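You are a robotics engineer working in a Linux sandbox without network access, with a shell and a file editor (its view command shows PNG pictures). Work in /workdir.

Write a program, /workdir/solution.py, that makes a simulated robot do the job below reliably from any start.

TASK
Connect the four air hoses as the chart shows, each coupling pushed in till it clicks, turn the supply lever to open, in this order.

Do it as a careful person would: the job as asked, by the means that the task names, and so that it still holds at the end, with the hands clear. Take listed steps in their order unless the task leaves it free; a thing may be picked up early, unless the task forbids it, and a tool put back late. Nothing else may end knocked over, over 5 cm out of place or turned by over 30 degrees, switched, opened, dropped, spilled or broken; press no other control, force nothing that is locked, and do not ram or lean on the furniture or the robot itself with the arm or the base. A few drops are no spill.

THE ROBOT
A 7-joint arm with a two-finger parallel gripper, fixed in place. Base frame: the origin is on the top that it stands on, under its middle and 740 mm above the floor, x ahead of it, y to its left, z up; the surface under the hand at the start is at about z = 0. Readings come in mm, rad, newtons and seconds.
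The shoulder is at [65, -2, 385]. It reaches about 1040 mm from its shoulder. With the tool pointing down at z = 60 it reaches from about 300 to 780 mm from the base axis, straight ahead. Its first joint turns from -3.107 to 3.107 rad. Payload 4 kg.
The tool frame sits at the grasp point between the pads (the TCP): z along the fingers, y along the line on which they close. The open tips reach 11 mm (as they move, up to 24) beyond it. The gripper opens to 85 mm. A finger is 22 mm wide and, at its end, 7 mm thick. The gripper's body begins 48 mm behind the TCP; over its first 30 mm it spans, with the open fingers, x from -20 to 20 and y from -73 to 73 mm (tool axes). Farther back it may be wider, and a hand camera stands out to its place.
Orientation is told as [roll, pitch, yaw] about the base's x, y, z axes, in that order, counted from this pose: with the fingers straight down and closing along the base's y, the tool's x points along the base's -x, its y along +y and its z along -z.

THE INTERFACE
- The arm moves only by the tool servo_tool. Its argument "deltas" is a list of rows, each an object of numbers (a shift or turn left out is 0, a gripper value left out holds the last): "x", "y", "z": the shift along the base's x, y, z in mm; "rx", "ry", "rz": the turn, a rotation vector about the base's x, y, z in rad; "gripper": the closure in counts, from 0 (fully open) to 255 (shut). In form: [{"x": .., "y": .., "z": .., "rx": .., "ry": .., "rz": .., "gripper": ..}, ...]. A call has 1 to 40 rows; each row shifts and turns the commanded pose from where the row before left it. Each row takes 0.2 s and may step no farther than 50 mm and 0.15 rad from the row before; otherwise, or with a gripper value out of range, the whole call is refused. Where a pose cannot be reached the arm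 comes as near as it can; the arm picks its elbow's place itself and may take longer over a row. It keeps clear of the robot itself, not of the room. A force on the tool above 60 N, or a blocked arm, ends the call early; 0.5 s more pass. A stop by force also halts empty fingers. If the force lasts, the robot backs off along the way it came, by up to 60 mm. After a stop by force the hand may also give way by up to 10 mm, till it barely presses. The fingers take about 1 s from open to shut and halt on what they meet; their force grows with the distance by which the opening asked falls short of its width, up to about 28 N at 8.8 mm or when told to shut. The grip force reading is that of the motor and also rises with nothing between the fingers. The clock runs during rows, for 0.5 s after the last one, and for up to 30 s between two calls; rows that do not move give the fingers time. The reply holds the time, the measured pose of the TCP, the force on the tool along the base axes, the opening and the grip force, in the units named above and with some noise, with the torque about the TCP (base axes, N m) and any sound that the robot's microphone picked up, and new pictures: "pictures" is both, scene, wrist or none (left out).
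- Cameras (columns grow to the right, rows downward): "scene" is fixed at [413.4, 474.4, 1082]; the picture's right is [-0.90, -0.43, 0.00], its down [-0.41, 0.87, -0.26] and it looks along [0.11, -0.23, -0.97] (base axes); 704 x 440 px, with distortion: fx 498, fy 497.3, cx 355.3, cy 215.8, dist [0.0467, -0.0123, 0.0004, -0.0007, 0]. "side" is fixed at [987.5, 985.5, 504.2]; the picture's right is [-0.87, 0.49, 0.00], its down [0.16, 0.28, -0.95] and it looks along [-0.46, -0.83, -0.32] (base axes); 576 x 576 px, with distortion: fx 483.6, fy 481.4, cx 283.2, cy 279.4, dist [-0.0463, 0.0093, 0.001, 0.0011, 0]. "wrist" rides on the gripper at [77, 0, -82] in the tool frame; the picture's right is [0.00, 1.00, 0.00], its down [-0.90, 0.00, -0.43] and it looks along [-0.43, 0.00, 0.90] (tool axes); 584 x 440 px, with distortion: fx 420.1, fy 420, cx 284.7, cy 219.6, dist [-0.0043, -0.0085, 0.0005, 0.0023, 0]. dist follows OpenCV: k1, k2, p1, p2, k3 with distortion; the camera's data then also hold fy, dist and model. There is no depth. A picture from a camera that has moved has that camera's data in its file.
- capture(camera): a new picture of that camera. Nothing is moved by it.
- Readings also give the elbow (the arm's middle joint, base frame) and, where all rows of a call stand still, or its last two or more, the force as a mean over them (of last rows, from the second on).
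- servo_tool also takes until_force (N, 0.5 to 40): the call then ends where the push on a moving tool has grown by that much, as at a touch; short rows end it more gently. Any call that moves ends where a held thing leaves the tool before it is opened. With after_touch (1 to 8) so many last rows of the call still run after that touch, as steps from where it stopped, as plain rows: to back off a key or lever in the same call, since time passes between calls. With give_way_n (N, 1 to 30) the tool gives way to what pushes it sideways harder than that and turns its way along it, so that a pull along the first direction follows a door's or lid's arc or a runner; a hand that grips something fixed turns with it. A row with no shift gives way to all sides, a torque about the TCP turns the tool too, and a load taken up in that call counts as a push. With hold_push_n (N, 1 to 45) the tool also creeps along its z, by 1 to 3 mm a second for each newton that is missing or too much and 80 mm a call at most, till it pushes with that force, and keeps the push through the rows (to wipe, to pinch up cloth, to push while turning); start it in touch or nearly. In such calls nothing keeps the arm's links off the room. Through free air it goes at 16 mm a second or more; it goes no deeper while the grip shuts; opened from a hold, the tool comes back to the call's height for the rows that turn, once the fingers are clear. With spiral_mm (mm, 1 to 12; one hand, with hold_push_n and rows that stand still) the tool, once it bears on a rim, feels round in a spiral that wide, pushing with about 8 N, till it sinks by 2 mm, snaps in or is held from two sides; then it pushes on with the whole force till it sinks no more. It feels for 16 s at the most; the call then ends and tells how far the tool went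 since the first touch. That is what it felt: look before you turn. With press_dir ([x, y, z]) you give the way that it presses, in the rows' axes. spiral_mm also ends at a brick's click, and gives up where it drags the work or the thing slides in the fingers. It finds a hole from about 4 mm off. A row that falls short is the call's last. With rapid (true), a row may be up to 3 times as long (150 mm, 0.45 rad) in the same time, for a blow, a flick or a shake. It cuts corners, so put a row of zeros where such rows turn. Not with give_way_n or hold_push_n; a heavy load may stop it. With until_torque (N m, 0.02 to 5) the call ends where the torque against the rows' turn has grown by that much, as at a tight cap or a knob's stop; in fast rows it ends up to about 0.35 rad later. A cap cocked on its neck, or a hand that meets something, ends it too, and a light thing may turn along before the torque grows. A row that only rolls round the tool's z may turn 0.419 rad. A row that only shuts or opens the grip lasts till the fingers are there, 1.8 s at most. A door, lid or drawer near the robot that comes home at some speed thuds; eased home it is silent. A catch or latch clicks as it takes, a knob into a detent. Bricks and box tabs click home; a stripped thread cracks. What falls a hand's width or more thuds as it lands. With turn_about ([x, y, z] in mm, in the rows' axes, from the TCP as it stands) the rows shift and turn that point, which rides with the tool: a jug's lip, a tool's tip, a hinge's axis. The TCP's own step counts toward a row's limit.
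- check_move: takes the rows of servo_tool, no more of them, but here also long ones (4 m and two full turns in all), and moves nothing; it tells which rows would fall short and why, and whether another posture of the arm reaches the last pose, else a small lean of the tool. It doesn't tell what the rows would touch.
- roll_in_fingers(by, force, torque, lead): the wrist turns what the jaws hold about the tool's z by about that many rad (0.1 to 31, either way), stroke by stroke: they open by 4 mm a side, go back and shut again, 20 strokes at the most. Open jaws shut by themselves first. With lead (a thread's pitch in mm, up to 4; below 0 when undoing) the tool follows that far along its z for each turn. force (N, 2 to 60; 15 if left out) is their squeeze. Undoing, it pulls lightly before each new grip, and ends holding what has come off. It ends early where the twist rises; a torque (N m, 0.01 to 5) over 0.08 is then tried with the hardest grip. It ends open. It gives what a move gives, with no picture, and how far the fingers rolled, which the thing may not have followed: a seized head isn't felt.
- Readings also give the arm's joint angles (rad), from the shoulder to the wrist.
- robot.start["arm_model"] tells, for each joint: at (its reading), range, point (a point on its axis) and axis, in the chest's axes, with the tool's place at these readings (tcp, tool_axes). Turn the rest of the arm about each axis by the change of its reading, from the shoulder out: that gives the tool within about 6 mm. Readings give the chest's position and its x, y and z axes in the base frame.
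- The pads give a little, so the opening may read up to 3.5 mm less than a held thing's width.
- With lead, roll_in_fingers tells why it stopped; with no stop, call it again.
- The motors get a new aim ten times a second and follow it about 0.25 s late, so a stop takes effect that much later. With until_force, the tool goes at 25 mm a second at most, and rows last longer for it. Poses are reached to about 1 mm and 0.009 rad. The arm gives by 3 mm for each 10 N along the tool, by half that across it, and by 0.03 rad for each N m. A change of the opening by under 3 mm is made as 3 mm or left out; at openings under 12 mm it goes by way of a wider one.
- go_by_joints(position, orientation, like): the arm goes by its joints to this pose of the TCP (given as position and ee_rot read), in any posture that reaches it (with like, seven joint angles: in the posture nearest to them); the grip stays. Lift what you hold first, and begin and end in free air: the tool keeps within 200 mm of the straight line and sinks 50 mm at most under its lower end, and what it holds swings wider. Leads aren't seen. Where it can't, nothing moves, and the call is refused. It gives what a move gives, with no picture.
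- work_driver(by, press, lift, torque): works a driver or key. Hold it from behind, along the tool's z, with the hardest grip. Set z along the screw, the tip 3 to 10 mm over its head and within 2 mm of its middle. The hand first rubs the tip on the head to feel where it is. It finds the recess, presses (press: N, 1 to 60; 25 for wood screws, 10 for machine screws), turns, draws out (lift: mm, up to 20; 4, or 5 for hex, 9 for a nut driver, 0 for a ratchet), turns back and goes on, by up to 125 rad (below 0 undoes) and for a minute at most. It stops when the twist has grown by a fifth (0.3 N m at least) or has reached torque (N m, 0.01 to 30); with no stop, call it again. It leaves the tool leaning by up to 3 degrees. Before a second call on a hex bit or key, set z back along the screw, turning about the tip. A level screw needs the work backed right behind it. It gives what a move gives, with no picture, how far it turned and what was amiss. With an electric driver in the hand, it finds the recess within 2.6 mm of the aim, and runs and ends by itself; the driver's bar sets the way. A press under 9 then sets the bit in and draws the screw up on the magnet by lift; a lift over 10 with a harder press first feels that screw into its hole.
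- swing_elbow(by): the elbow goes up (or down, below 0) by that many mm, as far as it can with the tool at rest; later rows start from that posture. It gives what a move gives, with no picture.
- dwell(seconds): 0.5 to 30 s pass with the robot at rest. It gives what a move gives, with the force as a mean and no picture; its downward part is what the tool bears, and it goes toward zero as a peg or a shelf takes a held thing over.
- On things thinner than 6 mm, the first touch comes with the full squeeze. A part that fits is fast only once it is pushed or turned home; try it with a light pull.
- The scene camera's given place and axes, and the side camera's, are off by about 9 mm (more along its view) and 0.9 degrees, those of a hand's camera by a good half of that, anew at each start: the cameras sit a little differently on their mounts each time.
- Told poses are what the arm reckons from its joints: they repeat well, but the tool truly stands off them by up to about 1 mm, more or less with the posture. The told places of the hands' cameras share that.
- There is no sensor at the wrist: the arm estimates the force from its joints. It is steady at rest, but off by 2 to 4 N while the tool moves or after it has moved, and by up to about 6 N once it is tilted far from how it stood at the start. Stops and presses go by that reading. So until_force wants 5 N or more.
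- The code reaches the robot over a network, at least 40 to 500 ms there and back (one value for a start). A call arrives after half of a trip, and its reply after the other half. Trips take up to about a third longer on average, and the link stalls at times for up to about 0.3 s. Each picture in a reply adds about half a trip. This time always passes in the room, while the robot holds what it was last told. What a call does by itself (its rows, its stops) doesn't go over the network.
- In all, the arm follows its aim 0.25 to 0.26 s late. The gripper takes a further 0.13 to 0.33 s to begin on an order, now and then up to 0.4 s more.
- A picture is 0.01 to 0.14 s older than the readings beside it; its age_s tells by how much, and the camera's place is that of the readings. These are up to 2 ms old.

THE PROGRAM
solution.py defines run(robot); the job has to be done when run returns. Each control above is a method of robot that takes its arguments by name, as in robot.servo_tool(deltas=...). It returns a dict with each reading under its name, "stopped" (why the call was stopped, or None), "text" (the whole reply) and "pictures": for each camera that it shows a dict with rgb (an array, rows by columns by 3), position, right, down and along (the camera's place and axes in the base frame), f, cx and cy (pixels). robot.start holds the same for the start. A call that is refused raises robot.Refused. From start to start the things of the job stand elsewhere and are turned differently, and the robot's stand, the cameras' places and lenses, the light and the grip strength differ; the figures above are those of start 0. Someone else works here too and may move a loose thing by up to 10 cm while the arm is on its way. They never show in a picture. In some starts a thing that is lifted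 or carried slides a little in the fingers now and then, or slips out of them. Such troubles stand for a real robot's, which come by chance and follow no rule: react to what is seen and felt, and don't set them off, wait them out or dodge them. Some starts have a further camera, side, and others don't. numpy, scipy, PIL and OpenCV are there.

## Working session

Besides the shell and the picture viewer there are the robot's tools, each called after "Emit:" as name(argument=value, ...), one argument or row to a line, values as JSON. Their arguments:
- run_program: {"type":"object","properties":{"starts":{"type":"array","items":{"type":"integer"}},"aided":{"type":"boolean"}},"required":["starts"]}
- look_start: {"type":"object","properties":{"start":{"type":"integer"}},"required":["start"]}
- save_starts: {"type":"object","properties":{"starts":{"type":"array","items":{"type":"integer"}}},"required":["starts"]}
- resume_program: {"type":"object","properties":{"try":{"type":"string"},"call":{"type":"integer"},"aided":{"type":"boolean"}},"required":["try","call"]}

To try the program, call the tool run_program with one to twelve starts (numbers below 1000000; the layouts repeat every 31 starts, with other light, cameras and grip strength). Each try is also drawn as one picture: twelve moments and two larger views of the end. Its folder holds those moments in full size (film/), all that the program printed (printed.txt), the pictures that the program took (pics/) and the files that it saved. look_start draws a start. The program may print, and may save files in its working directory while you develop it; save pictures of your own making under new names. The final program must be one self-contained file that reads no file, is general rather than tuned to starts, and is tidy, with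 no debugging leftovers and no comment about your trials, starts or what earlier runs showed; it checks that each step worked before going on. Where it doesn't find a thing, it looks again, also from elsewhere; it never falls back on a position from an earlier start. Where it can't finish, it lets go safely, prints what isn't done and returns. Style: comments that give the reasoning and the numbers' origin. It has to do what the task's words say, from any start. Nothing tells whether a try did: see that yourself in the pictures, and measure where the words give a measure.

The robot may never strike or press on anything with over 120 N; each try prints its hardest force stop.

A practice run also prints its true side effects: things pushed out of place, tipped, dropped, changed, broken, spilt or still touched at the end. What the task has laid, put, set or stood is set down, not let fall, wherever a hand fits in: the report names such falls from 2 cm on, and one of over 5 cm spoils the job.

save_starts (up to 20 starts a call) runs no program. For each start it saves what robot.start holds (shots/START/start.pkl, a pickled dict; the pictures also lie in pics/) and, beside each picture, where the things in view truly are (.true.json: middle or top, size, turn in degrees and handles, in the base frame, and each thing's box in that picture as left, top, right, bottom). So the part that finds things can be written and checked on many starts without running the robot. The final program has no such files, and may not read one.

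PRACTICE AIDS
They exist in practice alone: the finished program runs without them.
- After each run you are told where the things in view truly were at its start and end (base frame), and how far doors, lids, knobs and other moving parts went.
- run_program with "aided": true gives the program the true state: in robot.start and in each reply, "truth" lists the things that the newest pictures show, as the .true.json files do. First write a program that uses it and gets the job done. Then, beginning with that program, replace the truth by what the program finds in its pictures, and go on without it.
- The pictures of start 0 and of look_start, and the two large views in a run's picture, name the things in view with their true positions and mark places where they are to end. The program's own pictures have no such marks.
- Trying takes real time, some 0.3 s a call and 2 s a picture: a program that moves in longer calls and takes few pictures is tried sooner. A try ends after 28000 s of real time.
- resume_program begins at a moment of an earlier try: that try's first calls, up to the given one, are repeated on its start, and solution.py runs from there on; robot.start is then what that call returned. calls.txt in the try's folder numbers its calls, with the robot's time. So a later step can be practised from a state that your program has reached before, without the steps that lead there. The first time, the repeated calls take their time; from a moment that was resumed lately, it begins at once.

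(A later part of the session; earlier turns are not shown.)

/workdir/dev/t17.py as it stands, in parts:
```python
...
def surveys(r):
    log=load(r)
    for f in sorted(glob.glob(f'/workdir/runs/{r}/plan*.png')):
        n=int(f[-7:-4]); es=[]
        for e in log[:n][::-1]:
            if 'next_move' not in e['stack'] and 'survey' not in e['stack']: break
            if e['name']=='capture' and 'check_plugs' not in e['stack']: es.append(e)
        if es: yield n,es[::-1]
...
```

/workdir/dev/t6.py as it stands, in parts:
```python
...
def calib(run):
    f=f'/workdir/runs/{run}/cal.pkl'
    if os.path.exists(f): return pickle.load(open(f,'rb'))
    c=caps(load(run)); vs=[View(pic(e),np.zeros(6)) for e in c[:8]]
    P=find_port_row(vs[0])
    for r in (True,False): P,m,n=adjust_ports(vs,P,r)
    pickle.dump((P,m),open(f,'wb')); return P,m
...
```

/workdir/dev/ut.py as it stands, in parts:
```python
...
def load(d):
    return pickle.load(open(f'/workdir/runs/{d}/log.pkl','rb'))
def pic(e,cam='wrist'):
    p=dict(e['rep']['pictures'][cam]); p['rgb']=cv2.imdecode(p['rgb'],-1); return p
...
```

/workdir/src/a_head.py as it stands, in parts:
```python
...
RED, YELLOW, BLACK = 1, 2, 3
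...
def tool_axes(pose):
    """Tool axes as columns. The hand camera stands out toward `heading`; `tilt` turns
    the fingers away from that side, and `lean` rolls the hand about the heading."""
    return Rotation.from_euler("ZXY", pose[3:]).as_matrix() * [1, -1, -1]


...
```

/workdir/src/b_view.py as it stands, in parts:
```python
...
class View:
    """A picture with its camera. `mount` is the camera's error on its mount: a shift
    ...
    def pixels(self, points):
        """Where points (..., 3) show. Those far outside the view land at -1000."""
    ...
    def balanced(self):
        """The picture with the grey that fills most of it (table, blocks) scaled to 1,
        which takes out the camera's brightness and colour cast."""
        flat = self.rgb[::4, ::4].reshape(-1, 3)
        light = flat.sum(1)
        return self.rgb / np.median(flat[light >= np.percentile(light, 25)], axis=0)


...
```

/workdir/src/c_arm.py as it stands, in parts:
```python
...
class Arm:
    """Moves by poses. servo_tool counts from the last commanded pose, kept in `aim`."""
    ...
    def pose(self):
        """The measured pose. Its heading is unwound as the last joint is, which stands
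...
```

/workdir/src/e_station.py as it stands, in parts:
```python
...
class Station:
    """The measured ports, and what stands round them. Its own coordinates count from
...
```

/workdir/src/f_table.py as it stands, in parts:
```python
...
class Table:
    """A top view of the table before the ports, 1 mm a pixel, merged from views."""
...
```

```bash
cd /workdir; cat src/h_job.py; cat dev/hook.py; cat mk.sh
```

```text
# ---------------------------------------------------------------- the job

class Job:
    def __init__(self, robot):
        self.arm = Arm(robot)
        self.station = None
        self.wanted = None      # the hose colour for each port
        self.setbacks = []      # places on the table where a grasp came to nothing
        self.tries = defaultdict(list)   # where each hose was to go since the last plug
        self.lever_open = False

    def find_station(self):
        """Looks over the table for the ports, then measures them from close by."""
        arm = self.arm
        arm.unfold()
        for heading, y, x in itertools.product((90, -90, 0), (60, -140, 260), (500, 380, 620)):
            arm.straighten(viewing_pose(np.array([x, y, PORT_Z]), heading * DEG, 55 * DEG, 480))
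            views = [arm.look()]
            ports = find_port_row(views[0])
            if ports is not None:
                break
        else:
            raise GiveUp("the ports were not found")
        facing = heading_of(np.cross(ports[-1] - ports[0], UP))
        # Block, angle off its face's normal, elevation, distance and roll. The valve block
        # is first: its row of four can't be mistaken, and tells just where the rest are.
        middle = [(1, 45, 45, 230, 0), (1, 0, 35, 220, 0), (1, -45, 50, 230, 0),
                  (1, 0, 50, 240, -110)]
        sides = [(0, 0, 54, 200, 0), (0, 45, 45, 230, 0), (2, 0, 54, 200, 0), (2, -35, 50, 210, 0)]
        sightings = np.zeros(8)
        for aside, bearings in itertools.product((0, -15, 15), (middle, sides)):
            for block, angle, elevation, distance, roll in bearings:
                views.append(arm.look_at(
                    ports[BLOCKS[block]].mean(0), facing + (angle + aside) * DEG,
                    elevation * DEG, distance, roll * DEG))
            ports, arm.mount, sightings = adjust_ports(views, ports, sightings.max() < 2)
            if sightings.min() >= 2 and bearings is sides:
                self.station = Station(ports)
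                NOTE(self, 'ports', ports[[0, 3, 7]].ravel(), sightings)
                arm.rise()
                return
        raise GiveUp("not all ports could be measured")

    def study_chart(self):
        """The chart stands to the left of the blocks."""
        for left, angle, distance in ((370, 35, 470), (420, 25, 600), (300, 15, 560),
                                      (520, 45, 600), (100, 0, 600), (-300, 0, 600)):
            self.wanted = read_chart(self.arm.look_at(
                self.station.place([left, -110, 150]), self.station.heading + angle * DEG,
                40 * DEG, distance))
            if self.wanted is not None:
                return
        raise GiveUp("the chart could not be read")

    def look_down(self, target, heading, distance, elevation=90 * DEG):
        """A picture from above, the hand turned off that heading only as the reach asks."""
        def awkward(turn):
            pose = viewing_pose(target, heading + turn, elevation, distance)
            wound = abs(wrap(pose[3] - heading_of(wrist_of(pose)))) > WRIST_TURN - 10 * DEG
            near_mast = max(0, 130 - box_distance(pose[:3] * [1, 1, 0], Station.FOOT))
            return out_of_reach(pose) + near_mast + 15 * abs(turn) + 1000 * wound

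        turn = min(np.arange(-11, 13) * 15 * DEG, key=awkward)
        return self.arm.look_at(target, heading + turn, elevation, distance)

    def survey(self, thorough):
        """The table and the hoses on it. It looks after ends that run out of the
        pictures, and all round if a hose doesn't show at all."""
        arm, station = self.arm, self.station
        halves = sorted(station.place([[160, 200, 0], [-160, 200, 0]]),
                        key=lambda target: length(target - arm.aim[:3]))
        views = [arm.look_at(target, station.heading, 85 * DEG, 510) for target in halves]
        self.check_plugs([port for port in station.plugged if not any(
            collar_distance(view, station, port, self.wanted[port]) for view in views)])
        views.append(self.look_down(station.place([-200, 400, 0]), station.heading, 500))
        for last in (False, True):
            table = Table(station, views)
            hoses = {colour: hose for colour in range(4) if (hose := table.hose(colour))}
            targets = [end for hose in hoses.values() for end in table.unseen_ends(hose)
                       if station.room(end) > -30]
            if thorough or len(hoses) < 4:
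                targets = station.place([[-420, 400, 0], [-300, 130, 0], [100, 380, 0], [320, 150, 0]])
            if last or not len(targets):
                return table, hoses
            for target in targets:
                if length(target - views[-1].eye * [1, 1, 0]) > 100:
                    views.append(self.look_down(target, station.heading, 450))

    def next_move(self, thorough=False):
        table, hoses = self.survey(thorough)
        moves = []
        for colour in hoses:
            if not self.station.plugged.issuperset(np.flatnonzero(self.wanted == colour)):
                moves.append(Planner(self.station, hoses, colour, self.wanted,
                                     self.setbacks, self.tries[colour]).best())
        move = min(filter(None, moves), key=lambda move: move.cost, default=None)  #DEV
        NOTE(self, table, hoses, moves, move)
        return min(filter(None, moves), key=lambda move: move.cost, default=None)

    def confirm(self, move):
        """The grasp as a close look finds it now; None if the hose is gone or hemmed in."""
        point = move.grasp[:3] * [1, 1, 0]
        table = Table(self.station, [self.look_down(point, move.grasp[3], 260)])
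        if move.nipple is None:
            headings = move.grasp[3] + np.arange(-24, 25, 3) * DEG
            points = around(point, move.grasp[3], [0], np.arange(-16, 16.1, 0.5))
            scores = table.hose_likeness(move.colour, points[:, None], headings, 14)
            i, j = np.unravel_index(scores.argmax(), scores.shape)
            if scores.max() < 0.4:
                return None
            found = [(table.footing(points[i], headings[j]), headings[j] - move.grasp[3])]
            # A loose hose may be dragged along with it, but none that is plugged in.
            shunned = {self.wanted[port] for port in self.station.plugged}
        else:
            found = [(collar - BEHIND_COLLAR * level(nipple), wrap(nipple - move.nipple))
                     for collar, nipple in table.couplings(move.colour)]
            shunned = set(range(4))
        for place, turn in found:
            grasp = np.r_[place[:2], GRASP_Z, move.grasp[3] + turn, 0, 0]
            ground = around(place, grasp[3], range(-10, 11, 2), range(-16, 17, 2))
            crowded = table.shows(shunned - {move.colour}, ground).mean() > 0.08
            NOTE(self, 'confirm', place - point, turn / DEG, table.shows(shunned - {move.colour}, ground).mean(), self.station.clearance(grasp))
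            if (length(place - point) < 25 and abs(turn) < 25 * DEG and out_of_reach(grasp) < 1
                    and self.station.clearance(grasp) > 2 and not crowded):
                return grasp
        return None

    def holds(self, width):
        """The pads give by up to 3.5 mm."""
        return -3.5 < self.arm.width - width < 0.8

    def take(self, move):
        """Grasps the coupling's collar or the hose. If that fails, it leaves it lying."""
        arm = self.arm
        grasp = self.confirm(move)
        if grasp is None:
            NOTE(self, 'unconfirmed')
            return False
        arm.move(at_height(grasp, TRAVEL_Z), opening=OPENING)
        if arm.width > OPENING + 3:
            arm.grip(OPENING)
        if arm.settle(at_height(grasp, GRASP_Z + 16)):
            # Fingers that land on something stop higher than the table would stop them.
            arm.move(shifted(grasp, -0.5 * UP), until_force=10, rest=1)
            if arm.pose[2] < GRASP_Z + 1.2:
                arm.grip(0)
                NOTE(self, 'grip', arm.width, arm.pose - grasp, arm.force)
                if self.holds(COLLAR_WIDTH) or move.nipple is None and self.holds(HOSE_WIDTH):
                    return True
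        NOTE(self, 'take failed', arm.pose - grasp, arm.force, arm.reply['stopped'])
        self.let_go()
        return False

    def let_go(self):
        if self.arm.width < OPENING - 2:
            self.arm.grip(OPENING)
        self.arm.rise()

    def lay_down(self):
        """Lowers the hand till it meets the table or a hose on it, and lets go."""
        if self.arm.width > 1.5:   # else it has slipped out already
            self.arm.move(at_height(self.arm.aim, GRASP_Z + 1), until_force=8)
        self.let_go()

    def short_of(self, pose):
        """How far the hand is from that pose, along the ports' axis."""
        return (self.arm.pose - pose)[:3] @ self.station.out

    def push(self, seat):
        """Pushes the held coupling on; True at the click. The arm gives about 1 mm for
        each newton, so the aim goes far past the seat, in steps that watch the force."""
        arm, out = self.arm, self.station.out
        # A coupling that is askew jams. Swaying it under the push takes it through the
        # place where it is straight.
        sways = np.diff([[0, 0], [0, 4], [4, 0], [-4, 0], [0, -4]], axis=0).tolist()
        for _ in range(18):
            short, force = self.short_of(seat), arm.force @ out
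            on_face = short > UNLATCHED + 2.5 and force > 15
            lost = short < -6
            if arm.heard_click or on_face or lost:
                break
            if force < 27 and self.short_of(arm.aim) < 28:   # clicks come at up to 24 N
                # The push also bends the hand off the port's axis: each step puts it back.
                step = shifted(seat - arm.pose, (short - 4) * out)
            elif sways:
                step = np.r_[tool_axes(seat)[:, 1:] @ sways.pop(0), 0, 0, 0]
                NOTE(self, 'sway')
            else:
                break
            if not arm.move(arm.aim + step, pace=0.08, rest=1):
                break
            NOTE(self, 'push', arm.pose[:3] - seat[:3], arm.force, arm.width, arm.reply.get('heard'))
        clicked = arm.heard_click
        # The push comes off but for 2 mm: a pull of a few newtons would unplug it.
        arm.move(shifted(seat, (self.short_of(seat) - 2) * out), pace=0.3)
        return clicked or arm.heard_click

    def push_home(self, seat):
        """Pushes a coupling whose nipple is in the hole; True at the click."""
        if self.push(seat):
            return True
        if not -3 < self.short_of(seat) < UNLATCHED + 1:
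            return False
        NOTE(self, 'jam')
        # It is askew in the fingers, but deep enough to stay while they take it anew.
        self.arm.grip(OPENING)
        self.arm.settle(shifted(seat, (UNLATCHED + 1) * self.station.out), pace=0.2)
        self.arm.grip(0)
        return self.holds(COLLAR_WIDTH) and self.push(seat)

    def insert(self, seat):
        """Touches the block with the nipple until it sinks in, and pushes; True at the
        click. The hole takes it from 1.5 mm off, so the touches lie 2.5 mm apart. They
        lie rather low, since the hose's weight tips the nipple up between the pads."""
        arm, out, across = self.arm, self.station.out, tool_axes(seat)[:, 1:]
        face = NIPPLE + 0.5
        for aside, lower in ((0, 0.5), (0, 3), (0, -2), (0, 5.5), (2.2, 1.7), (-2.2, 1.7),
                             (2.2, -0.8), (-2.2, -0.8), (0, 8)):
            before = shifted(seat, (NIPPLE + 8) * out + across @ [aside, lower])
            if not (arm.settle(before, pace=0.5) and self.holds(COLLAR_WIDTH)):
                break
            arm.move(shifted(before, -15 * out), pace=0.08)
            short = self.short_of(seat)
            # In the hole this push stays under 9 N; a harder one only makes the pads give.
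            sunk = short + max(arm.force @ out - 9, 0) < face - 2
            # The hole levels the coupling, so the hand goes most of the way up again.
            if sunk and self.push_home(shifted(seat, across @ [aside, lower / 3])):
                return True
            face = short if sunk else max(face, short)
            NOTE(self, 'miss', self.short_of(seat))
            arm.move(before, pace=0.3)
        return False

    def plug(self, port, route):
        """Carries the held coupling to its port and plugs it in, or else lays it down."""
        arm, station = self.arm, self.station
        inward = route[-1, 3] + wrap(2 * (station.heading - route[-1, 3])) / 2
        seat = station.seat_pose(port, inward)
        route[-5:, 4] = np.linspace(0, seat[4], 5)
        if arm.move(*route, pace=0.8):
            if self.insert(seat):
                arm.grip(OPENING)
                arm.move(shifted(arm.aim, 3 * station.out - 30 * tool_axes(seat)[:, 2]))
                arm.rise()
                station.plugged.add(port)
                self.tries.clear()
                return
            arm.move(shifted(seat, (FORECOURT - SEATED) * station.out), pace=0.3)
            # A second end goes all the way back, which draws its loop out again.
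            second = any(self.wanted[port] == self.wanted[other] for other in station.plugged)
            arm.move(*route[:0 if second else -6:-1], pace=0.7)
        NOTE(self, 'carry failed', arm.width, arm.reply['stopped'])
        self.lay_down()

    def shift(self, route):
        """Carries the held hose to its new place. Hanging ends first come to rest."""
        aloft = route[:, 2] == route[0, 2]
        # It may catch on a hose that is plugged in: then the hand stops rather than tugs.
        care = {"until_force": 12} if self.station.plugged else {}
        if self.arm.move(*route[aloft], pace=0.7, rest=3, **care) and not aloft.all():
            self.arm.move(*route[~aloft], pace=0.45)
        self.lay_down()

    def carry_out(self, move):
        self.tries[move.colour].append(move.route[-1, :3] * [1, 1, 0])
        if not self.take(move):
            self.setbacks.append(move.grasp[:3] * [1, 1, 0])
            return
        route = np.vstack([at_height(self.arm.aim, move.route[0, 2]), move.route])
        if move.port is None:
            self.shift(route)
        else:
            self.plug(move.port, route)

    def check_plugs(self, ports):
        """Looks closely at these plugged couplings. One that stands out is pushed home;
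        one that is gone or stays out no longer counts as plugged."""
        arm, station = self.arm, self.station
        for block in BLOCKS:
            view = None
            for port in set(range(8)[block]) & set(ports):
                for attempt in range(3):
                    view = view or self.look_down(
                        station.ports[block].mean(0) + SEATED * station.out,
                        station.heading + 0.3 * attempt, 240, 80 * DEG)
                    distance = collar_distance(view, station, port, self.wanted[port])
                    NOTE(self, 'check', port, distance)
                    if distance and distance < SEATED + UNLATCHED / 2:
                        break
                    view = None
                    if distance and attempt < 2:
                        seat = station.seat_pose(port, station.heading)
                        grasp = shifted(seat, (distance - SEATED) * station.out)
                        above = shifted(grasp, -110 * tool_axes(seat)[:, 2])
                        arm.move(above, opening=OPENING, rest=4)
                        if arm.settle(grasp, pace=0.5):
                            arm.grip(0)
                            self.push(seat)
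                            arm.grip(OPENING)
                        arm.move(above)
                else:
                    station.plugged.discard(port)

    def connect_hoses(self):
        # Eight moves if all goes well; the rest is for shifting hoses and for mishaps.
        for _ in range(45):
            move = self.next_move() or self.next_move(thorough=True)
            if move:
                self.carry_out(move)
            elif self.setbacks:
                self.setbacks.clear()
            else:
                raise GiveUp("no loose hose shows where it can be taken")
            if len(self.station.plugged) == 8:
                self.check_plugs(range(8))
                if len(self.station.plugged) == 8:
                    return
        raise GiveUp("the hoses could not all be connected")

    def open_lever(self):
        """Takes the bar near its end and leads it round its pivot to the label OPEN."""
        arm, station = self.arm, self.station
        for attempt in range(5):
            view = self.look_down(station.place([-35, -25, LEVER_Z]),
                                  station.heading + 0.2 * attempt, 220, 85 * DEG)
            lever = find_lever(view, station)
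            NOTE(self, 'lever', lever)
            if lever is None:
                continue
            pivot, heading = lever
            turn = wrap(station.heading - heading)
            if abs(turn) < 4 * DEG:
                self.lever_open = True
                return
            # The tips end 2 mm under the bar; 2 degrees more make up the play in the pads.
            arc = [np.r_[(pivot + 34 * level(angle))[:2], LEVER_Z + 18, angle, 0, 0]
                   for angle in heading + np.linspace(0, turn + 2 * DEG, 16)]
            arm.move(shifted(arc[0], 50 * UP), opening=30, rest=4)
            if arm.settle(shifted(arc[0], 20 * UP)) and arm.move(arc[0], until_force=10):
                arm.grip(0)
                if abs(arm.width - LEVER[1]) < 3:
                    arm.move(*arc[1:], until_force=30, rest=2)
                    NOTE(self, 'turned', arm.pose - arc[-1], arm.force, arm.reply['wrist_torque'], arm.reply['stopped'], arm.reply.get('heard'))
                arm.grip(30)
            arm.move(shifted(arm.aim, 60 * UP))
        raise GiveUp("the lever could not be turned")

    def withdraw(self):
        """Sets down what the hand may hold and lifts it clear."""
        if self.arm.width < OPENING - 2 and self.arm.aim[2] < LEVER_Z:
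            self.lay_down()
        self.arm.move(at_height(self.arm.aim, max(self.arm.aim[2], 250)))

    def left_undone(self):
        plugged = self.station.plugged if self.station else ()
        undone = [f"port {name}" for port, name in enumerate(PORT_NAMES) if port not in plugged]
        return undone + ["the supply lever"] * (not self.lever_open)


def run(robot):
    job = Job(robot)
    try:
        job.find_station()
        job.study_chart()
        job.connect_hoses()
        job.open_lever()
        print("All four hoses are connected as the chart shows, and the supply is open.")
    except (GiveUp, robot.Refused) as reason:
        print(f"Stopped: {reason}. Not done: {', '.join(job.left_undone())}.")
        job.arm.aim = job.arm.pose
    job.withdraw()

# ======== development hook ========
import pickle as _pk, time as _tm, traceback as _tb
class _Rec:
    def __init__(s,r): s._r=r; s.start=r.start; s.Refused=r.Refused; s.log=[]; s.n=0; s.last=r.start
    def __getattr__(s,name):
        f=getattr(s._r,name)
        def g(**k):
            r=f(**k); s.n+=1
            e={a:b for a,b in r.items() if a!='pictures'}
            e['pictures']={c:{a:(b if a!='rgb' else cv2.imencode('.png',np.asarray(b))[1]) for a,b in p.items()} for c,p in (r.get('pictures') or {}).items()}
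            import sys
            fr=sys._getframe(1); st=[]
            while fr and len(st)<6: st.append(fr.f_code.co_name); fr=fr.f_back
            s.log.append(dict(n=s.n,name=name,args=k,rep=e,stack=st))
            if 'position' in r: s.last=r
            return r
        return g
_run=run
def run(robot):
    global _R
    _R=_Rec(robot); t=_tm.time(); c=_tm.process_time()
    try: _run(_R)
    except Exception: print(_tb.format_exc())
    finally: _pk.dump(_R.log,open('log.pkl','wb'))
    print('real',round(_tm.time()-t),'cpu',round(_tm.process_time()-c))
np.set_printoptions(precision=1,suppress=True,linewidth=200)
_NOTES=[]
def NOTE(job,*a):
    if not isinstance(a[0],str):
        T,hs,moves,mv=a
        im=np.ascontiguousarray(np.clip(T.rgb*150,0,255).astype(np.uint8)[...,::-1]); C=[(255,255,0),(255,0,255),(0,255,0),(255,255,255)]
        px=lambda p:tuple(np.round((p[:2]-T.corner[:2])).astype(int).tolist())
        for r in SPAN: cv2.circle(im,px(SHOULDER),int(r),(90,90,90),1)
        for k,h in hs.items():
            for p in h.line: cv2.circle(im,px(p),1,C[k],-1)
            for c,q in h.couplings: cv2.line(im,px(c),px(c+40*level(q)),C[k],1); cv2.circle(im,px(c),10,C[k],1)
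        if mv:
            cv2.circle(im,px(mv.grasp),18,(0,128,255),2)
            for p in mv.route: cv2.line(im,px(p),px(p[:3]+14*level(p[3])),(0,128,255),1); cv2.circle(im,px(p),3,(0,128,255),-1)
            if mv.route[0][2]>200: [cv2.line(im,px(p),px(p[:3]+k*130*level(p[3])-135*unit((p-mv.route[7])[:3]*[1,1,0])),(0,128,255),1) for k in(-1,1)]
        cv2.putText(im,str(_R.n),(300,500),0,1,(0,0,0),2)
        cv2.imwrite(f'plan{_R.n:03d}.png',im)
        a=('PLAN',[(COLOURS[m.colour][:3],m.port,int(m.cost)) for m in moves if m],'->',mv and (COLOURS[mv.colour],mv.port))
    if a[0]=='miss':
        r=_R.capture(camera='wrist'); p=job.arm.pose
        a=(*a,[tool_axes(p).T@(np.array(t['centre'])-p[:3]) for t in r.get('truth',[]) if 'coupling' in t['name'] and length(np.array(t['centre'])-p[:3])<40])
    with open('notes.txt','a') as f: print(_R.n,job.arm.reply['time_s'],*[round(float(x),2) if isinstance(x,(float,np.floating)) else x for x in a],file=f)
cd /workdir; cat src/*.py dev/hook.py > solution.py; python -m pyflakes solution.py 2>/dev/null; python -c "import ast;ast.parse(open('/workdir/solution.py').read())"
```

```bash
cd /workdir; cat src/d_ports.py src/e_station.py; cat dev/t17.py; cat dev/ut.py; cat dev/ed.py; ls; ls -d */027*
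```

```text
# ---------------------------------------------------------------- the ports

def find_port_row(view):
    """The eight ports, roughly, from the valve block's four blue rings; else None."""
    mask = (blueness(cv2.GaussianBlur(view.balanced(), (0, 0), 0.8)) > 0.2).astype(np.uint8)
    mask = cv2.morphologyEx(mask, cv2.MORPH_CLOSE, np.ones((5, 5), np.uint8))
    _, _, stats, middles = cv2.connectedComponentsWithStats(mask)
    spots = []
    for (_, _, wide, high, area), middle in zip(stats[1:], middles[1:]):
        spot = view.at_height(middle, PORT_Z)[0]
        size = max(wide, high) * ((spot - view.eye) @ view.axes[:, 2]) / view.matrix[0, 0]
        if area > 20 and 1.3 * RING_RADIUS < size < 3 * RING_RADIUS:
            spots.append(spot)
    for first, last in itertools.permutations(spots, 2):
        right, middle = unit(last - first), (first + last) / 2
        # The row's known length corrects the distance, which can be off by a sixth.
        scale = length(last - first) / np.ptp(PORT_ROW[BLOCKS[1]])
        if (abs(scale - 1) < 0.17 and np.cross(right, UP) @ (view.eye - middle) > 0
                and cdist(np.linspace(first, last, 4), spots).min(1).max() < 3):
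            return view.eye + (middle - view.eye) / scale + np.outer(PORT_ROW, right)
    return None


def ring_pixel(view, blue, port, right):
    """The pixel of the middle of the ring near `port`, or None unless it shows whole.
    The ring is measured in the plane of the block's face, where it is a circle."""
    steps = np.arange(-26, 26.1, 0.5)
    across, up = np.meshgrid(steps, steps)
    patch = view.sample(blue, port + across[..., None] * right + up[..., None] * UP)
    radius = np.hypot(across, up)[28:-28, 28:-28]
    ring = ((radius < RING_RADIUS) & (radius > 0.62 * RING_RADIUS)).astype(np.float32)
    _, likeness, _, best = cv2.minMaxLoc(cv2.matchTemplate(patch, ring, cv2.TM_CCOEFF_NORMED))
    if likeness < 0.6:
        return None
    middle = port + (best[0] / 2 - 14) * right + (best[1] / 2 - 14) * UP
    angles = np.arange(48) * np.pi / 24
    spokes = np.outer(np.cos(angles), right) + np.outer(np.sin(angles), UP)
    basis = np.c_[np.cos(angles), np.sin(angles), np.ones(48)]
    circle = [0, 0, RING_RADIUS]
    for _ in range(4):
        radii = circle[2] + np.linspace(-1.8, 2.4, 29)
        profiles = view.sample(blue, middle + spokes[:, None] * radii[:, None])
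        fall = np.maximum(-np.diff(profiles, axis=1), 0) ** 2 + 1e-12
        edges = fall @ (radii[1:] + radii[:-1]) / 2 / fall.sum(1)
        circle = np.linalg.lstsq(basis, edges, rcond=None)[0]
        middle = middle + circle[0] * right + circle[1] * UP
    whole = np.min(profiles[:, :8].mean(1) - profiles[:, -4:].mean(1)) > 0.1
    true = abs(circle[2] - RING_RADIUS) < 1.2 and np.std(edges - basis @ circle) < 0.35
    return view.pixels(middle) if whole and true else None


def adjust_ports(views, ports, rough):
    """Ports and camera mount that best explain the rings in all views, and the number
    of sightings of each port. The mount is off by some 5 mm and half a degree, too much
    for a 7 mm hole; views from different sides tell that error from the ports' places.
    While these are only `rough`, rings are told apart by their row in each view."""
    right = unit(ports[-1] - ports[0])
    sightings = []
    for view in views:
        blue, row = blueness(view.balanced()), find_port_row(view) if rough else ports
        if row is None:
            continue
        found = {i: ring_pixel(view, blue, port, right) for i, port in enumerate(row)}
        found = {i: pixel for i, pixel in found.items() if pixel is not None}
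        if found:
            sightings.append((view, list(found), np.array(list(found.values()))))

    def misfit(values):
        mount, places, slack = values[:6], values[6:30].reshape(8, 3), values[30:].reshape(-1, 3)
        shift = (places - ports).mean(0)
        terms = [mount[:3] / [4, 4, 8], mount[3:] / (0.5 * DEG), (places[:, 2] - PORT_Z) / 0.7,
                 shift / 50, (places - ports - shift).ravel() / 15,  # unseen ports go along
                 slack.ravel() / 0.4]  # the arm stands up to 1 mm off its told pose
        for (view, seen, pixels), off in zip(sightings, slack):
            view.remount(mount)
            terms.append((view.pixels(places[seen] + off) - pixels).ravel() / 0.3)
        return np.concatenate(terms)

    start = np.r_[np.zeros(6), ports.ravel(), np.zeros(3 * len(sightings))]
    best = optimize.least_squares(misfit, start, loss="soft_l1", f_scale=2, x_scale="jac").x
    for view in views:
        view.remount(best[:6])
    counts = np.bincount([i for _, seen, _ in sightings for i in seen], minlength=8)
    return best[6:30].reshape(8, 3), best[:6], counts



def box_distance(points, boxes):
    """From each point to the nearest of the boxes (lower and upper corner)."""
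    points = points[..., None, :]
    return length(points - np.clip(points, boxes[:, 0], boxes[:, 1])).min(-1)


class Station:
    """The measured ports, and what stands round them. Its own coordinates count from
    the foot of the valve block's face: to the left (facing it), outward and up."""

    FIXTURES = np.array([
        [[160, -50, 0], [240, 0, 80]], [[168, -42, 80], [232, -8, 120]],       # slide, brush
        [[-80, -60, 0], [80, 0, 70]], [[18, -55, 70], [77, -15, 116]],         # valves, coils
        [[-62, -52, 70], [12, -28, 113]],                                      # shut lever
        [[-240, -50, 0], [-160, 0, 70]], [[-212, -37, 70], [-188, -13, 113]],  # stop, its pin
        [[-260, -60, 0], [-142, 0, 8]], [[-98, -60, 0], [98, 0, 8]],           # flanges
        [[142, -60, 0], [260, 0, 8]],
        [[230, -250, 0], [700, -10, 90]], [[140, -250, 0], [700, -60, 280]]])  # leaning chart
    FOOT = np.array([[[-120, -140, 0], [135, 230, 400]]])   # the robot's, in the base frame

    def __init__(self, ports):
        self.ports = ports
        self.origin = ports[BLOCKS[1]].mean(0) * [1, 1, 0]
        self.left = unit((ports[0] - ports[-1]) * [1, 1, 0])
        self.out = np.cross(UP, self.left)
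        self.axes = np.array([self.left, self.out, UP])
        self.heading = heading_of(self.out)
        self.plugged = set()

    def place(self, own):
        return self.origin + np.asarray(own) @ self.axes

    def own(self, points):
        return (points - self.origin) @ self.axes.T

    def outward(self, points):
        return (points - self.origin) @ self.out

    def before(self, port, distance):
        """The point on the table so far in front of a port."""
        return self.ports[port] * [1, 1, 0] + distance * self.out

    def room(self, points):
        """How far points lie inside the part of the table where the hand can grasp at
        any heading: in reach, and off the blocks, the table's edge and the robot."""
        radius, outward = length((points - SHOULDER)[..., :2]), self.outward(points)
        return np.min([radius - SPAN[0], SPAN[1] - radius, outward - FORECOURT, 460 - outward,
                       self.own(points)[..., 0] + 560, box_distance(points, self.FOOT) - 110], axis=0)

    def clearance(self, pose):
        """Between the hand, with the fingers at OPENING, and the nearest fixed thing."""
        # Outline of the hand by its pictures: behind the TCP, half widths along x and y.
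        outline = np.array([[-24, 11, 18], [0, 11, 22], [14, 17, 32], [26, 20, 41],
                            [45, 20, 54], [63, 20, 64], [78, 22, 66], [85, 40, 42]])
        behind = np.arange(-24, 100, 6)
        half = np.c_[tuple(np.interp(behind, outline[:, 0], outline[:, i]) for i in (1, 2))]
        hand = [np.c_[half * side, -behind]
                for side in itertools.product((-1, 0, 1), (-1, -0.5, 0, 0.5, 1))]
        camera = list(itertools.product((60, 85, 110), (-19, 19), (-73, -95)))
        socket = list(itertools.product([-60], (-19, 19), [-85]))
        points = pose[:3] + np.vstack([*hand, camera, socket]) @ tool_axes(pose).T
        plugs = [self.own(self.ports[port]) + [[-8, 0, -8], [8, 40, 8]] for port in self.plugged]
        return min(box_distance(self.own(points), np.array([*self.FIXTURES, *plugs])).min(),
                   box_distance(points, self.FOOT).min())

    def seat_pose(self, port, heading):
        """The hand holding a coupling that is home, leaning about it as the reach asks."""
        for lean in sorted(np.arange(-40, 41, 2) * DEG, key=abs):
            pose = np.r_[self.ports[port] + (SEATED + BEHIND_COLLAR) * self.out, heading, lean, 0]
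            pose = shifted(pose, (LYING_Z - GRASP_Z) * tool_axes(pose)[:, 2])
            if all(out_of_reach(shifted(pose, way * self.out)) < 0.01 for way in (-30, 0, 35)):
                return pose
        raise GiveUp(f"port {PORT_NAMES[port]} is out of reach")


# ---------------------------------------------------------------- chart and lever

def read_chart(view):
    """The hose colour for each port, from left to right; None if no chart shows whole.
    The chart draws the ports in their true order, as a row of dots that the coloured
    lines hang from. A dot is a round spot of ink that only one thin line leaves."""
    circle = level(np.arange(36) * 10 * DEG)[:, :2]
    dots, stems, colours = [], [], []
    for colour, ink in enumerate(inks(cv2.GaussianBlur(view.balanced(), (0, 0), 0.7))):
        depth = ndimage.distance_transform_edt(ink > 0.45)
        peaks = (depth == ndimage.maximum_filter(depth, 13)) & (depth > 3)
        labels, count = ndimage.label(ndimage.binary_dilation(peaks, iterations=2))
        for row, column in ndimage.maximum_position(depth, labels, range(1, count + 1)):
            rim = [column, row] + 1.9 * depth[row, column] * circle
            inked = ndimage.map_coordinates(ink, rim.T[::-1], order=1) > 0.35
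            if 0 < inked.mean() < 0.25:
                dots.append([column, row])
                stems.append(circle[inked].mean(0))
                colours.append(colour)
    dots, stems, colours = np.array(dots, float), np.array(stems), np.array(colours)
    for first, last in itertools.permutations(dots, 2):
        span = length(last - first)
        if span < 80:
            continue
        right = (last - first) / span
        down = np.array([-right[1], right[0]])
        along = (dots - first) @ right
        in_row = ((np.abs((dots - first) @ down) < 4) & (stems @ down > 0.6)
                  & (np.abs(along - span / 2) < span / 2 + 1))
        if np.all(np.bincount(colours[in_row], minlength=4) == 2):
            return colours[in_row][np.argsort(along[in_row])]
    return None


def find_lever(view, station):
    """The lever's pivot and the heading of its bar, or None. The bar points to the
    left at the label SHUT and outward at the label OPEN."""
    labels, count = ndimage.label(inks(view.balanced())[RED] > 0.5)
    for label in range(1, count + 1):
        pixels = np.argwhere(labels == label)[:, ::-1]
        if len(pixels) < 200:
            continue
        points = view.at_height(pixels, LEVER_Z + 2)
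        spread, axes = np.linalg.eigh(np.cov(points.T))
        sides = np.sqrt(12 * spread[:0:-1])   # of an evenly filled rectangle
        if np.all(np.abs(sides - LEVER) < [10, 5]):
            along = axes[:, 2] * np.sign(axes[:, 2] @ (station.left + station.out))
            return points.mean(0) - (LEVER[0] / 2 - 7) * along, heading_of(along)
    return None


def collar_distance(view, station, port, colour):
    """How far out a collar of that colour stands in front of a port; None if none does.
    At 4 mm beside the axis only the collar has the colour: the hose is too thin."""
    steps = np.arange(12, 55, 0.5)
    points = around(station.ports[port], station.heading, steps, (-4, 0, 4)).reshape(-1, 3, 3)
    left, middle, right = view.sample(inks(view.balanced())[colour], points).T
    on_collar = np.r_[np.zeros(10), np.ones(18), np.zeros(10)] / 18
    ahead = np.r_[np.ones(10), np.zeros(28)] / 10
    fit = (np.correlate(np.minimum(left, right), on_collar - ahead[::-1])
           + np.correlate((left + middle + right) / 3, on_collar - ahead))
    return steps[fit.argmax()] + 9.25 if fit.max() > 0.6 else None
from t6 import *
from multiprocessing import Pool
def surveys(r):
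    log=load(r)
    for f in sorted(glob.glob(f'/workdir/runs/{r}/plan*.png')):
        n=int(f[-7:-4]); es=[]
        for e in log[:n][::-1]:
            if 'next_move' not in e['stack'] and 'survey' not in e['stack']: break
            if e['name']=='capture' and 'check_plugs' not in e['stack']: es.append(e)
        if es: yield n,es[::-1]
def work(r):
    cv2.setNumThreads(1)
    P,m=calib(r); S=Station(P); out=[]
    for n,es in surveys(r):
        if '256' in r and n>640: break
        T=Table(S,[View(pic(e),m) for e in es]); tr=[t for e in es for t in truth(e,'coupling')]
        for k in range(4):
            h=T.hose(k)
            for c,q in T.couplings(k):
                d=min([length((np.array(t['centre'])-c-18*level(q))[:2]) for t in tr if COLOURS[k] in t['name']],default=-1)
                kept=bool(h) and any(length(c-c2)<1 for c2,_ in h.couplings)
                out.append((r,n,k,c[:2].round(),float(T.coupling_likeness(k,c,q)),float(T.follow(k,c,q+np.pi)[0]),d,kept))
    return out
if __name__=='__main__':
    rs=['027_start256']+[os.path.basename(d) for b in sys.argv[1:] for d in glob.glob(f'/workdir/runs/{b}_start*')]
    res=sum(Pool(4).map(work,rs,1),[]); pickle.dump(res,open('/tmp/t17.pkl','wb'))
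    print(len(res),'true kept',np.percentile([x[4] for x in res if x[7] and 0<=x[6]<8],[0,5,25,50]))
    for x in res:
        if not x[7] or x[6]>8: print(*[round(v,2) if isinstance(v,float) else v for v in x])
import sys,pickle,glob,os
sys.path.insert(0,'/workdir')
import numpy as np, cv2
from mont import mont
np.set_printoptions(precision=2,suppress=True,linewidth=200)
for _f in sorted(glob.glob('/workdir/src/*.py')): exec(compile(open(_f).read(),_f,'exec'))
def load(d):
    return pickle.load(open(f'/workdir/runs/{d}/log.pkl','rb'))
def pic(e,cam='wrist'):
    p=dict(e['rep']['pictures'][cam]); p['rgb']=cv2.imdecode(p['rgb'],-1); return p
def caps(log): return [e for e in log if 'wrist' in e['rep']['pictures']]
def truth(e,name): return [t for t in e['rep'].get('truth',[]) if name in t['name']]
def true_ports(s):
    import json
    for f in glob.glob(f'/workdir/shots/{int(s)%31}/pics/*.true.json'):
        for t in json.load(open(f))['things']:
            if 'lever' in t['name']: p=t['pivot']
    return np.array([[p[0]+50-u,p[1]+40,40] for u in PORT_ROW])
def bgr(v): return np.ascontiguousarray(np.clip(v.rgb if hasattr(v,'rgb') else v,0,255).astype(np.uint8)[...,::-1])
def ed(f,*pairs):
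    p='/workdir/src/'+f; s=open(p).read()
    for a,b in zip(pairs[::2],pairs[1::2]):
        assert s.count(a)==1,(s.count(a),a)
        s=s.replace(a,b)
    open(p,'w').write(s)
def between(f,a,b,new):
    p='/workdir/src/'+f; s=open(p).read(); i=s.index(a); j=s.index(b,i) if b else len(s)
    open(p,'w').write(s[:i]+new+s[j:])
dev
mk.sh
mont.py
pics
runs
shots
solution.py
src
start0
v
runs/027_start1
runs/027_start10
runs/027_start12
runs/027_start13
runs/027_start132
runs/027_start148
runs/027_start216
runs/027_start256
runs/027_start29
runs/027_start30
runs/027_start53
runs/027_start58
```

```bash
cd /workdir; cat runs/027_start1/notes.txt | grep -v push | cut -c1-160 | head -60; ls runs/027_start1
```

```text
29 40.6 ports [770.2 109.7  40.  569.2 109.7  40.  330.4 109.9  40.1] [2 2 4 4 4 4 4 2]
41 56.0 PLAN [('blu', None, 1529), ('red', None, 1513), ('yel', None, 605), ('bla', None, 629)] -> ('yellow', None)
44 61.8 confirm [-0.1 -1.5  0. ] 0.0 0.0 108.01
49 68.8 grip 4.3 [-0.8  0.3 -0.4  0.   0.  -0. ] [ 0.6 -1.3  0.9]
64 96.2 PLAN [('blu', None, 1539), ('red', None, 1523), ('yel', None, 1506), ('bla', None, 639)] -> ('black', None)
67 102.2 unconfirmed
73 110.2 PLAN [('blu', None, 1539), ('red', None, 1523), ('yel', None, 1506), ('bla', None, 837)] -> ('black', None)
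75 115.3 unconfirmed
81 123.2 PLAN [('blu', None, 1539), ('red', None, 1531), ('yel', None, 1506), ('bla', None, 1140)] -> ('black', None)
85 130.0 unconfirmed
91 137.4 PLAN [('blu', None, 1539), ('red', None, 1531), ('yel', None, 1506), ('bla', None, 1550)] -> ('yellow', None)
95 144.7 confirm [ 0.1 -1.5  0. ] -3.0 0.0 264.37
101 152.7 grip 4.3 [-0.8  0.6  0.1  0.   0.   0. ] [-0.4  0.9  1.8]
114 176.6 PLAN [('blu', None, 1538), ('red', None, 1526), ('yel', None, 1807), ('bla', None, 1510)] -> ('black', None)
116 180.9 unconfirmed
123 190.2 PLAN [('blu', None, 1538), ('red', None, 1523), ('yel', None, 1807), ('bla', None, 2844)] -> ('red', None)
126 195.8 confirm [-0.1  0.5  0. ] 0.0 0.0 173.03
131 203.0 grip 4.3 [-0.3  0.4 -0.4  0.   0.  -0. ] [ 0.6 -0.1  1. ]
147 231.3 PLAN [('blu', None, 1540), ('red', None, 1514), ('yel', None, 1807), ('bla', None, 1931)] -> ('red', None)
152 240.5 confirm [-0.7 -1.3  0. ] 0.0 0.0 52.33
157 247.9 grip 4.3 [ 0.   0.2 -0.3  0.   0.   0. ] [-0.2  0.6  1.9]
176 281.2 PLAN [('blu', None, 1541), ('red', None, 1817), ('yel', None, 1807), ('bla', None, 1922)] -> ('blue', None)
180 289.5 confirm [ 0.3 -1.5  0. ] 0.0 0.0 6.51
185 297.1 grip 4.3 [ 0.3  0.1 -0.6 -0.  -0.  -0. ] [ 0.3 -1.   1.4]
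203 330.4 PLAN [('blu', None, 1523), ('red', None, 1821), ('yel', 7, 1511), ('bla', None, 1400)] -> ('black', None)
206 337.0 confirm [-0.1 -2.5  0. ] 0.0 0.0 7.22
211 345.4 grip 4.3 [-0.2 -0.1 -0.7 -0.  -0.   0. ] [ 1.  -2.1  0.3]
227 371.9 PLAN [('blu', None, 1527), ('red', 3, 721), ('yel', 7, 1511), ('bla', 0, 1509)] -> ('red', 3)
232 380.9 confirm [-0.  -0.8  0. ] 0.13 0.0 219.03
237 388.0 grip 11.5 [-0.2  0.1  0.  -0.  -0.  -0. ] [ 1.2 -1.8  0.9]
269 436.2 PLAN [('blu', None, 2429), ('red', 6, 9), ('yel', 7, 1255), ('bla', None, 1542)] -> ('red', 6)
274 444.2 confirm [ 0.7 -1.   0. ] -0.0 0.0 203.5
279 451.3 grip 11.5 [-0.4  0.5  0.1  0.  -0.  -0. ] [-0.1 -0.5  0.5]
300 481.2 PLAN [('blu', None, 1514), ('yel', 7, 1255), ('bla', 0, 309)] -> ('black', 0)
303 487.2 confirm [0.4 0.3 0. ] -0.48 0.0 48.57
308 494.6 grip 11.5 [ 0.6  0.6  0.9 -0.   0.  -0. ] [ 0.2 -0.1  3.2]
309 496.3 carry failed 0.0 stopped in row 5: the held thing left the tool; the commanded pose is now the measured one
318 509.4 PLAN [('blu', None, 1514), ('yel', 7, 1256), ('bla', 0, 308)] -> ('black', 0)
321 515.3 confirm [1.1 0.2 0. ] -0.78 0.0 46.71
326 522.4 grip 11.5 [0.2 0.2 0.  0.  0.  0. ] [-1.9 -1.5  2.7]
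350 556.7 PLAN [('blu', 1, 347), ('yel', 7, 1255), ('bla', 4, 5)] -> ('black', 4)
353 561.8 confirm [-0.3 -1.6  0. ] -1.27 0.0 130.0
359 570.9 grip 11.5 [ 0.2 -0.3 -0.7 -0.  -0.   0. ] [ 0.5 -0.8  1.2]
381 600.8 PLAN [('blu', 1, 347), ('yel', 7, 1256)] -> ('blue', 1)
384 605.2 confirm [0.5 0.4 0. ] -0.23 0.0 164.21
389 612.4 grip 11.5 [ 0.6 -0.  -0.6  0.   0.   0. ] [ 0.8 -0.7  1.2]
413 644.8 PLAN [('blu', None, 29), ('yel', 7, 311)] -> ('blue', None)
417 652.4 confirm [1.  0.2 0. ] -3.0 0.0 125.53
422 661.2 grip 4.0 [-0.  -0.8 -0.9 -0.  -0.   0. ] [ 0.1 -0.7  2.2]
434 688.1 PLAN [('blu', None, 11), ('yel', 7, 320)] -> ('blue', None)
436 692.0 confirm [0.5 0.1 0. ] 0.0 0.0 181.61
441 699.8 grip 4.0 [ 0.5 -0.5  0.1 -0.  -0.   0. ] [-2.3 -0.2  1.8]
453 726.0 PLAN [('blu', 2, 309), ('yel', 7, 311)] -> ('blue', 2)
456 731.2 confirm [0.7 0.1 0. ] 0.19 0.0 77.86
461 738.4 grip 11.5 [-0.3 -0.1 -0.3 -0.  -0.   0. ] [ 2.2 -2.9  1.4]
483 768.1 PLAN [('yel', 7, 311)] -> ('yellow', 7)
485 772.0 confirm [0.5 0.8 0. ] 0.46 0.0 149.09
490 779.2 grip 11.5 [-0.2  0.1 -0.3  0.   0.   0. ] [-0.5 -1.1  2.7]
491 780.7 carry failed 0.0 stopped in row 5: the held thing left the tool; the commanded pose is now the measured one
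499 791.4 PLAN [('yel', 7, 312)] -> ('yellow', 7)
calls.txt
film
film.png
log.pkl
notes.txt
pics
plan041.png
plan064.png
plan073.png
plan081.png
plan091.png
plan114.png
plan123.png
plan147.png
plan176.png
plan203.png
plan227.png
plan269.png
plan300.png
plan318.png
plan350.png
plan381.png
plan413.png
plan434.png
plan453.png
plan483.png
plan499.png
plan527.png
printed.txt
solution.py
```

```bash
cd /workdir/dev; cat > t18.py <<'E'
from t17 import *
r='027_start1'
P,m=calib(r); S=Station(P)
for n,es in surveys(r):
    if n!=64: continue
    V=[View(pic(e),m) for e in es]; ims=[]
    for v in V:
        T=Table(S,[v]); ims.append(bgr(v)); 
        ims.append(cv2.resize(cv2.cvtColor((T.strokes[BLACK]*200+50*(T.steepness>0)).astype(np.uint8),cv2.COLOR_GRAY2BGR),(1000,440)))
    cv2.imwrite('/workdir/v/a.png',np.vstack([np.hstack(ims[i:i+2]) for i in range(0,len(ims),2)]))
E
python t18.py
```

```text
(no output)
```

View /workdir/v/a.png

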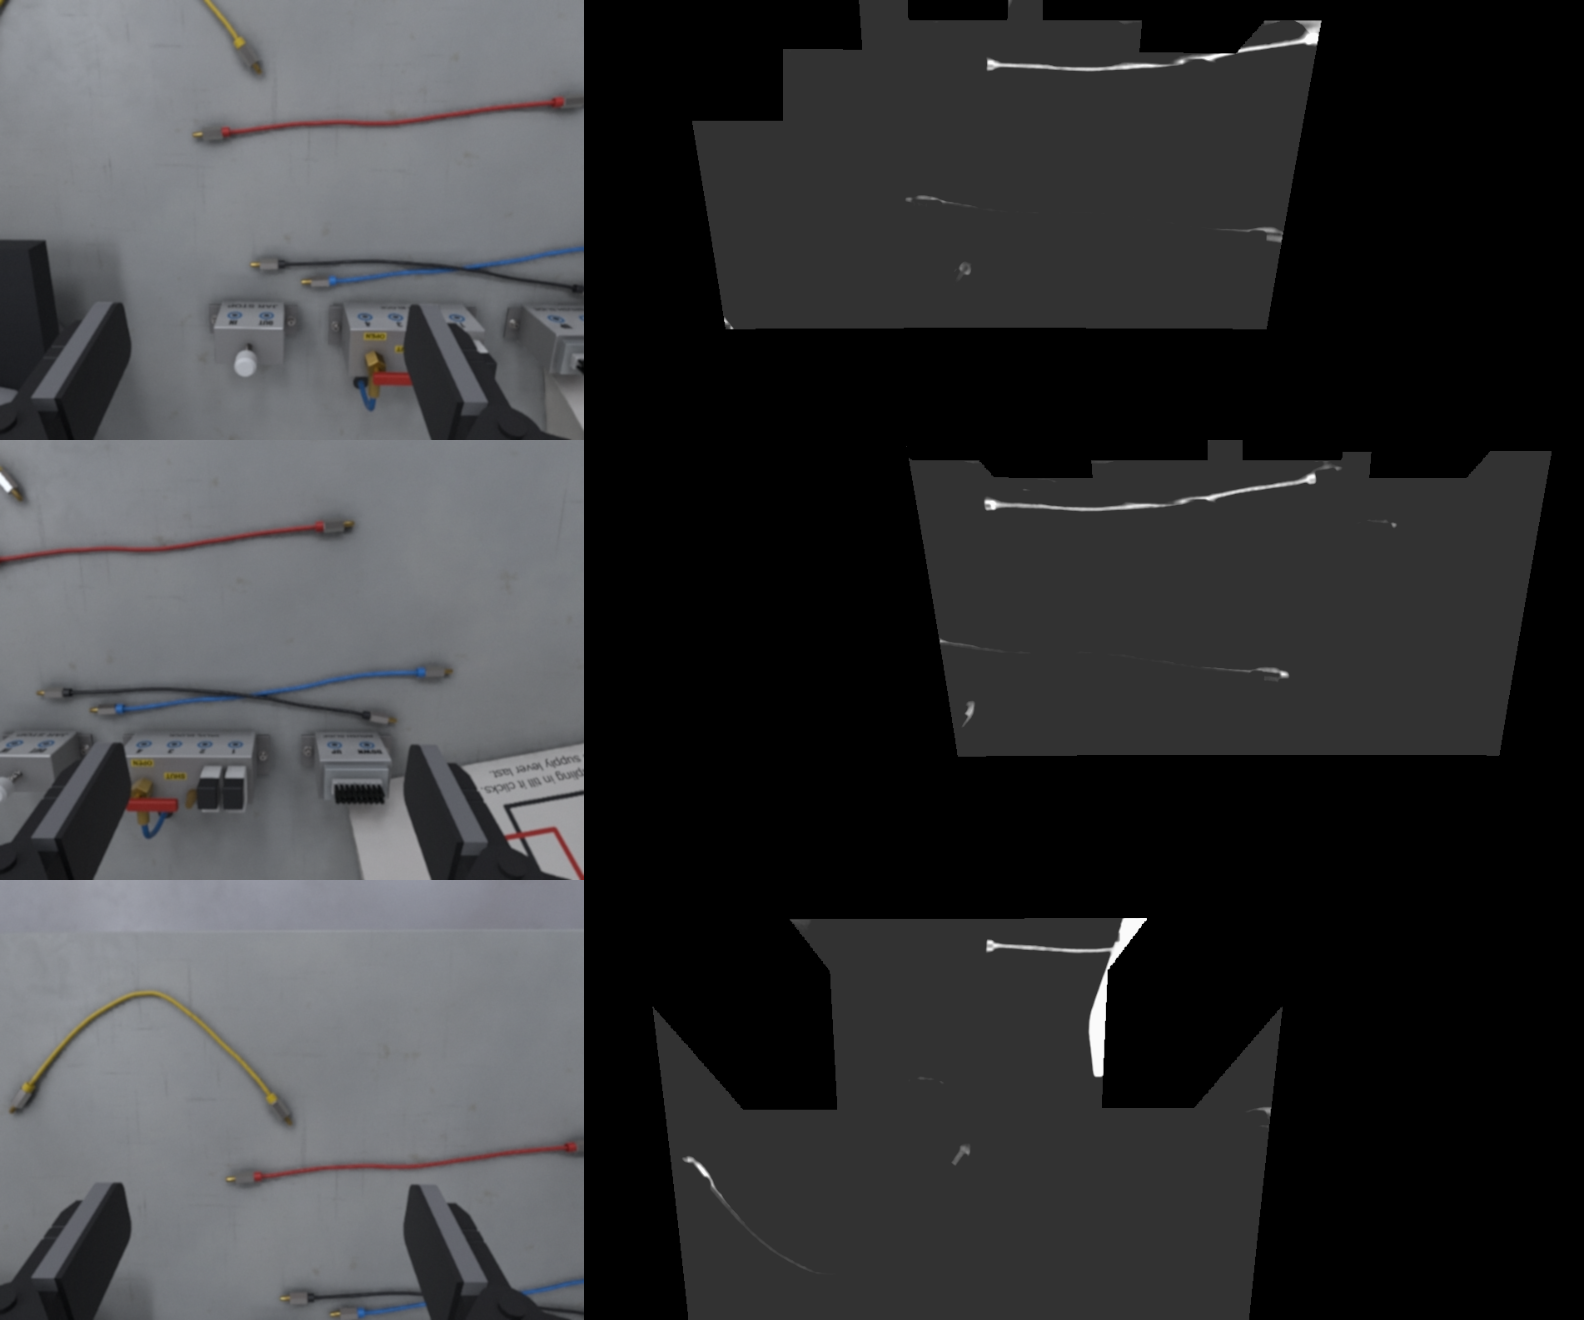

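```bash
cd /workdir/dev; cat t6.py | head -30; cat > t19.py <<'E'
from t17 import *
rs=[os.path.basename(d) for b in ('024','027') for d in sorted(glob.glob(f'/workdir/runs/{b}_start*'))]
ims=[]
for r in rs:
    log=load(r); es=[e for e in log if e['name']=='capture' and 'look_at' in e['stack']][:40]
    med=np.percentile([View(pic(e),np.zeros(6)).balanced().mean(-1) for e in es],70,axis=0)
    mask=med<0.6
    P,m=calib(r)
    e=es[0]; v=View(pic(e),m); rep=[x for x in log[:e['n']] if 'position' in x['rep']][-1]['rep']
    class R: start=rep
    a=Arm(R); A=tool_axes(a.pose)
    L=np.argwhere(mask[:,:292]); Rr=np.argwhere(mask[:,292:])+[0,292]
    tips=a.pose[:3]+np.array([[x,y,11] for y in(-42.5,42.5) for x in (11,-11)])@A.T
    print(r,'L',L[:,1].max(),L[:,0].min(),'R',Rr[:,1].min(),Rr[:,0].min(),'told',A.T@(v.told_eye-a.pose[:3]),'tips',v.pixels(tips).round().ravel())
    ims.append(mask)
cv2.imwrite('/workdir/v/a.png',(np.clip(np.mean(ims,0)*200+55*np.any(ims,0),0,255)).astype(np.uint8))
E
python t19.py
```

```text
from ut import *
import time
def calib(run):
    f=f'/workdir/runs/{run}/cal.pkl'
    if os.path.exists(f): return pickle.load(open(f,'rb'))
    c=caps(load(run)); vs=[View(pic(e),np.zeros(6)) for e in c[:8]]
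    P=find_port_row(vs[0])
    for r in (True,False): P,m,n=adjust_ports(vs,P,r)
    pickle.dump((P,m),open(f,'wb')); return P,m
BGR=[(255,255,0),(255,0,255),(0,255,0),(255,255,255)]
def draw(T,hs):
    im=bgr(T.rgb*150)
    px=lambda p:tuple(np.round((p-T.corner)[:2]).astype(int).tolist())
    for k,h in enumerate(hs):
        if h is None: continue
        for p in h.line: cv2.circle(im,px(p),1,BGR[k],-1)
        for c,a in h.couplings: cv2.line(im,px(c),px(c+40*level(a)),BGR[k],1); cv2.circle(im,px(c),10,BGR[k],1)
    return im
def errs(es,hs):
    out=[]
    for k,h in enumerate(hs):
        tr={tuple(t['centre']) for e in es for t in truth(e,COLOURS[k]+' hose coupling')}
        for c,a in (h.couplings if h else []):
            d=min((c+18*level(a)-np.array(t)*[1,1,0] for t in tr),key=length,default=np.full(3,99.))
            out.append((k,round(float(d@level(a)),1),round(float(d@level(a+np.pi/2)),1)))
    return out
if __name__=='__main__':
  ims=[]
  for s in (10,12,13,6):
    run=f'009_start{s}'; P,m=calib(run); c=caps(load(run)); t=time.time(); S=Station(P)
024_start23 L 148 297 R 442 298 told [ 77.58   0.33 -81.73] tips [140. 292. 151. 353. 451. 293. 438. 355.]
024_start24 L 135 321 R 441 323 told [ 76.19   0.53 -81.19] tips [124. 312. 137. 375. 449. 313. 437. 376.]Traceback (most recent call last):
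  File "/workdir/dev/t19.py", line 8, in <module>
    P,m=calib(r)
        ~~~~~^^^
  File "/workdir/dev/t6.py", line 8, in calib
    for r in (True,False): P,m,n=adjust_ports(vs,P,r)
                                 ~~~~~~~~~~~~^^^^^^^^
  File "/workdir/src/d_ports.py", line 58, in adjust_ports
    right = unit(ports[-1] - ports[0])
                 ~~~~~^^^^
TypeError: 'NoneType' object is not subscriptable
```

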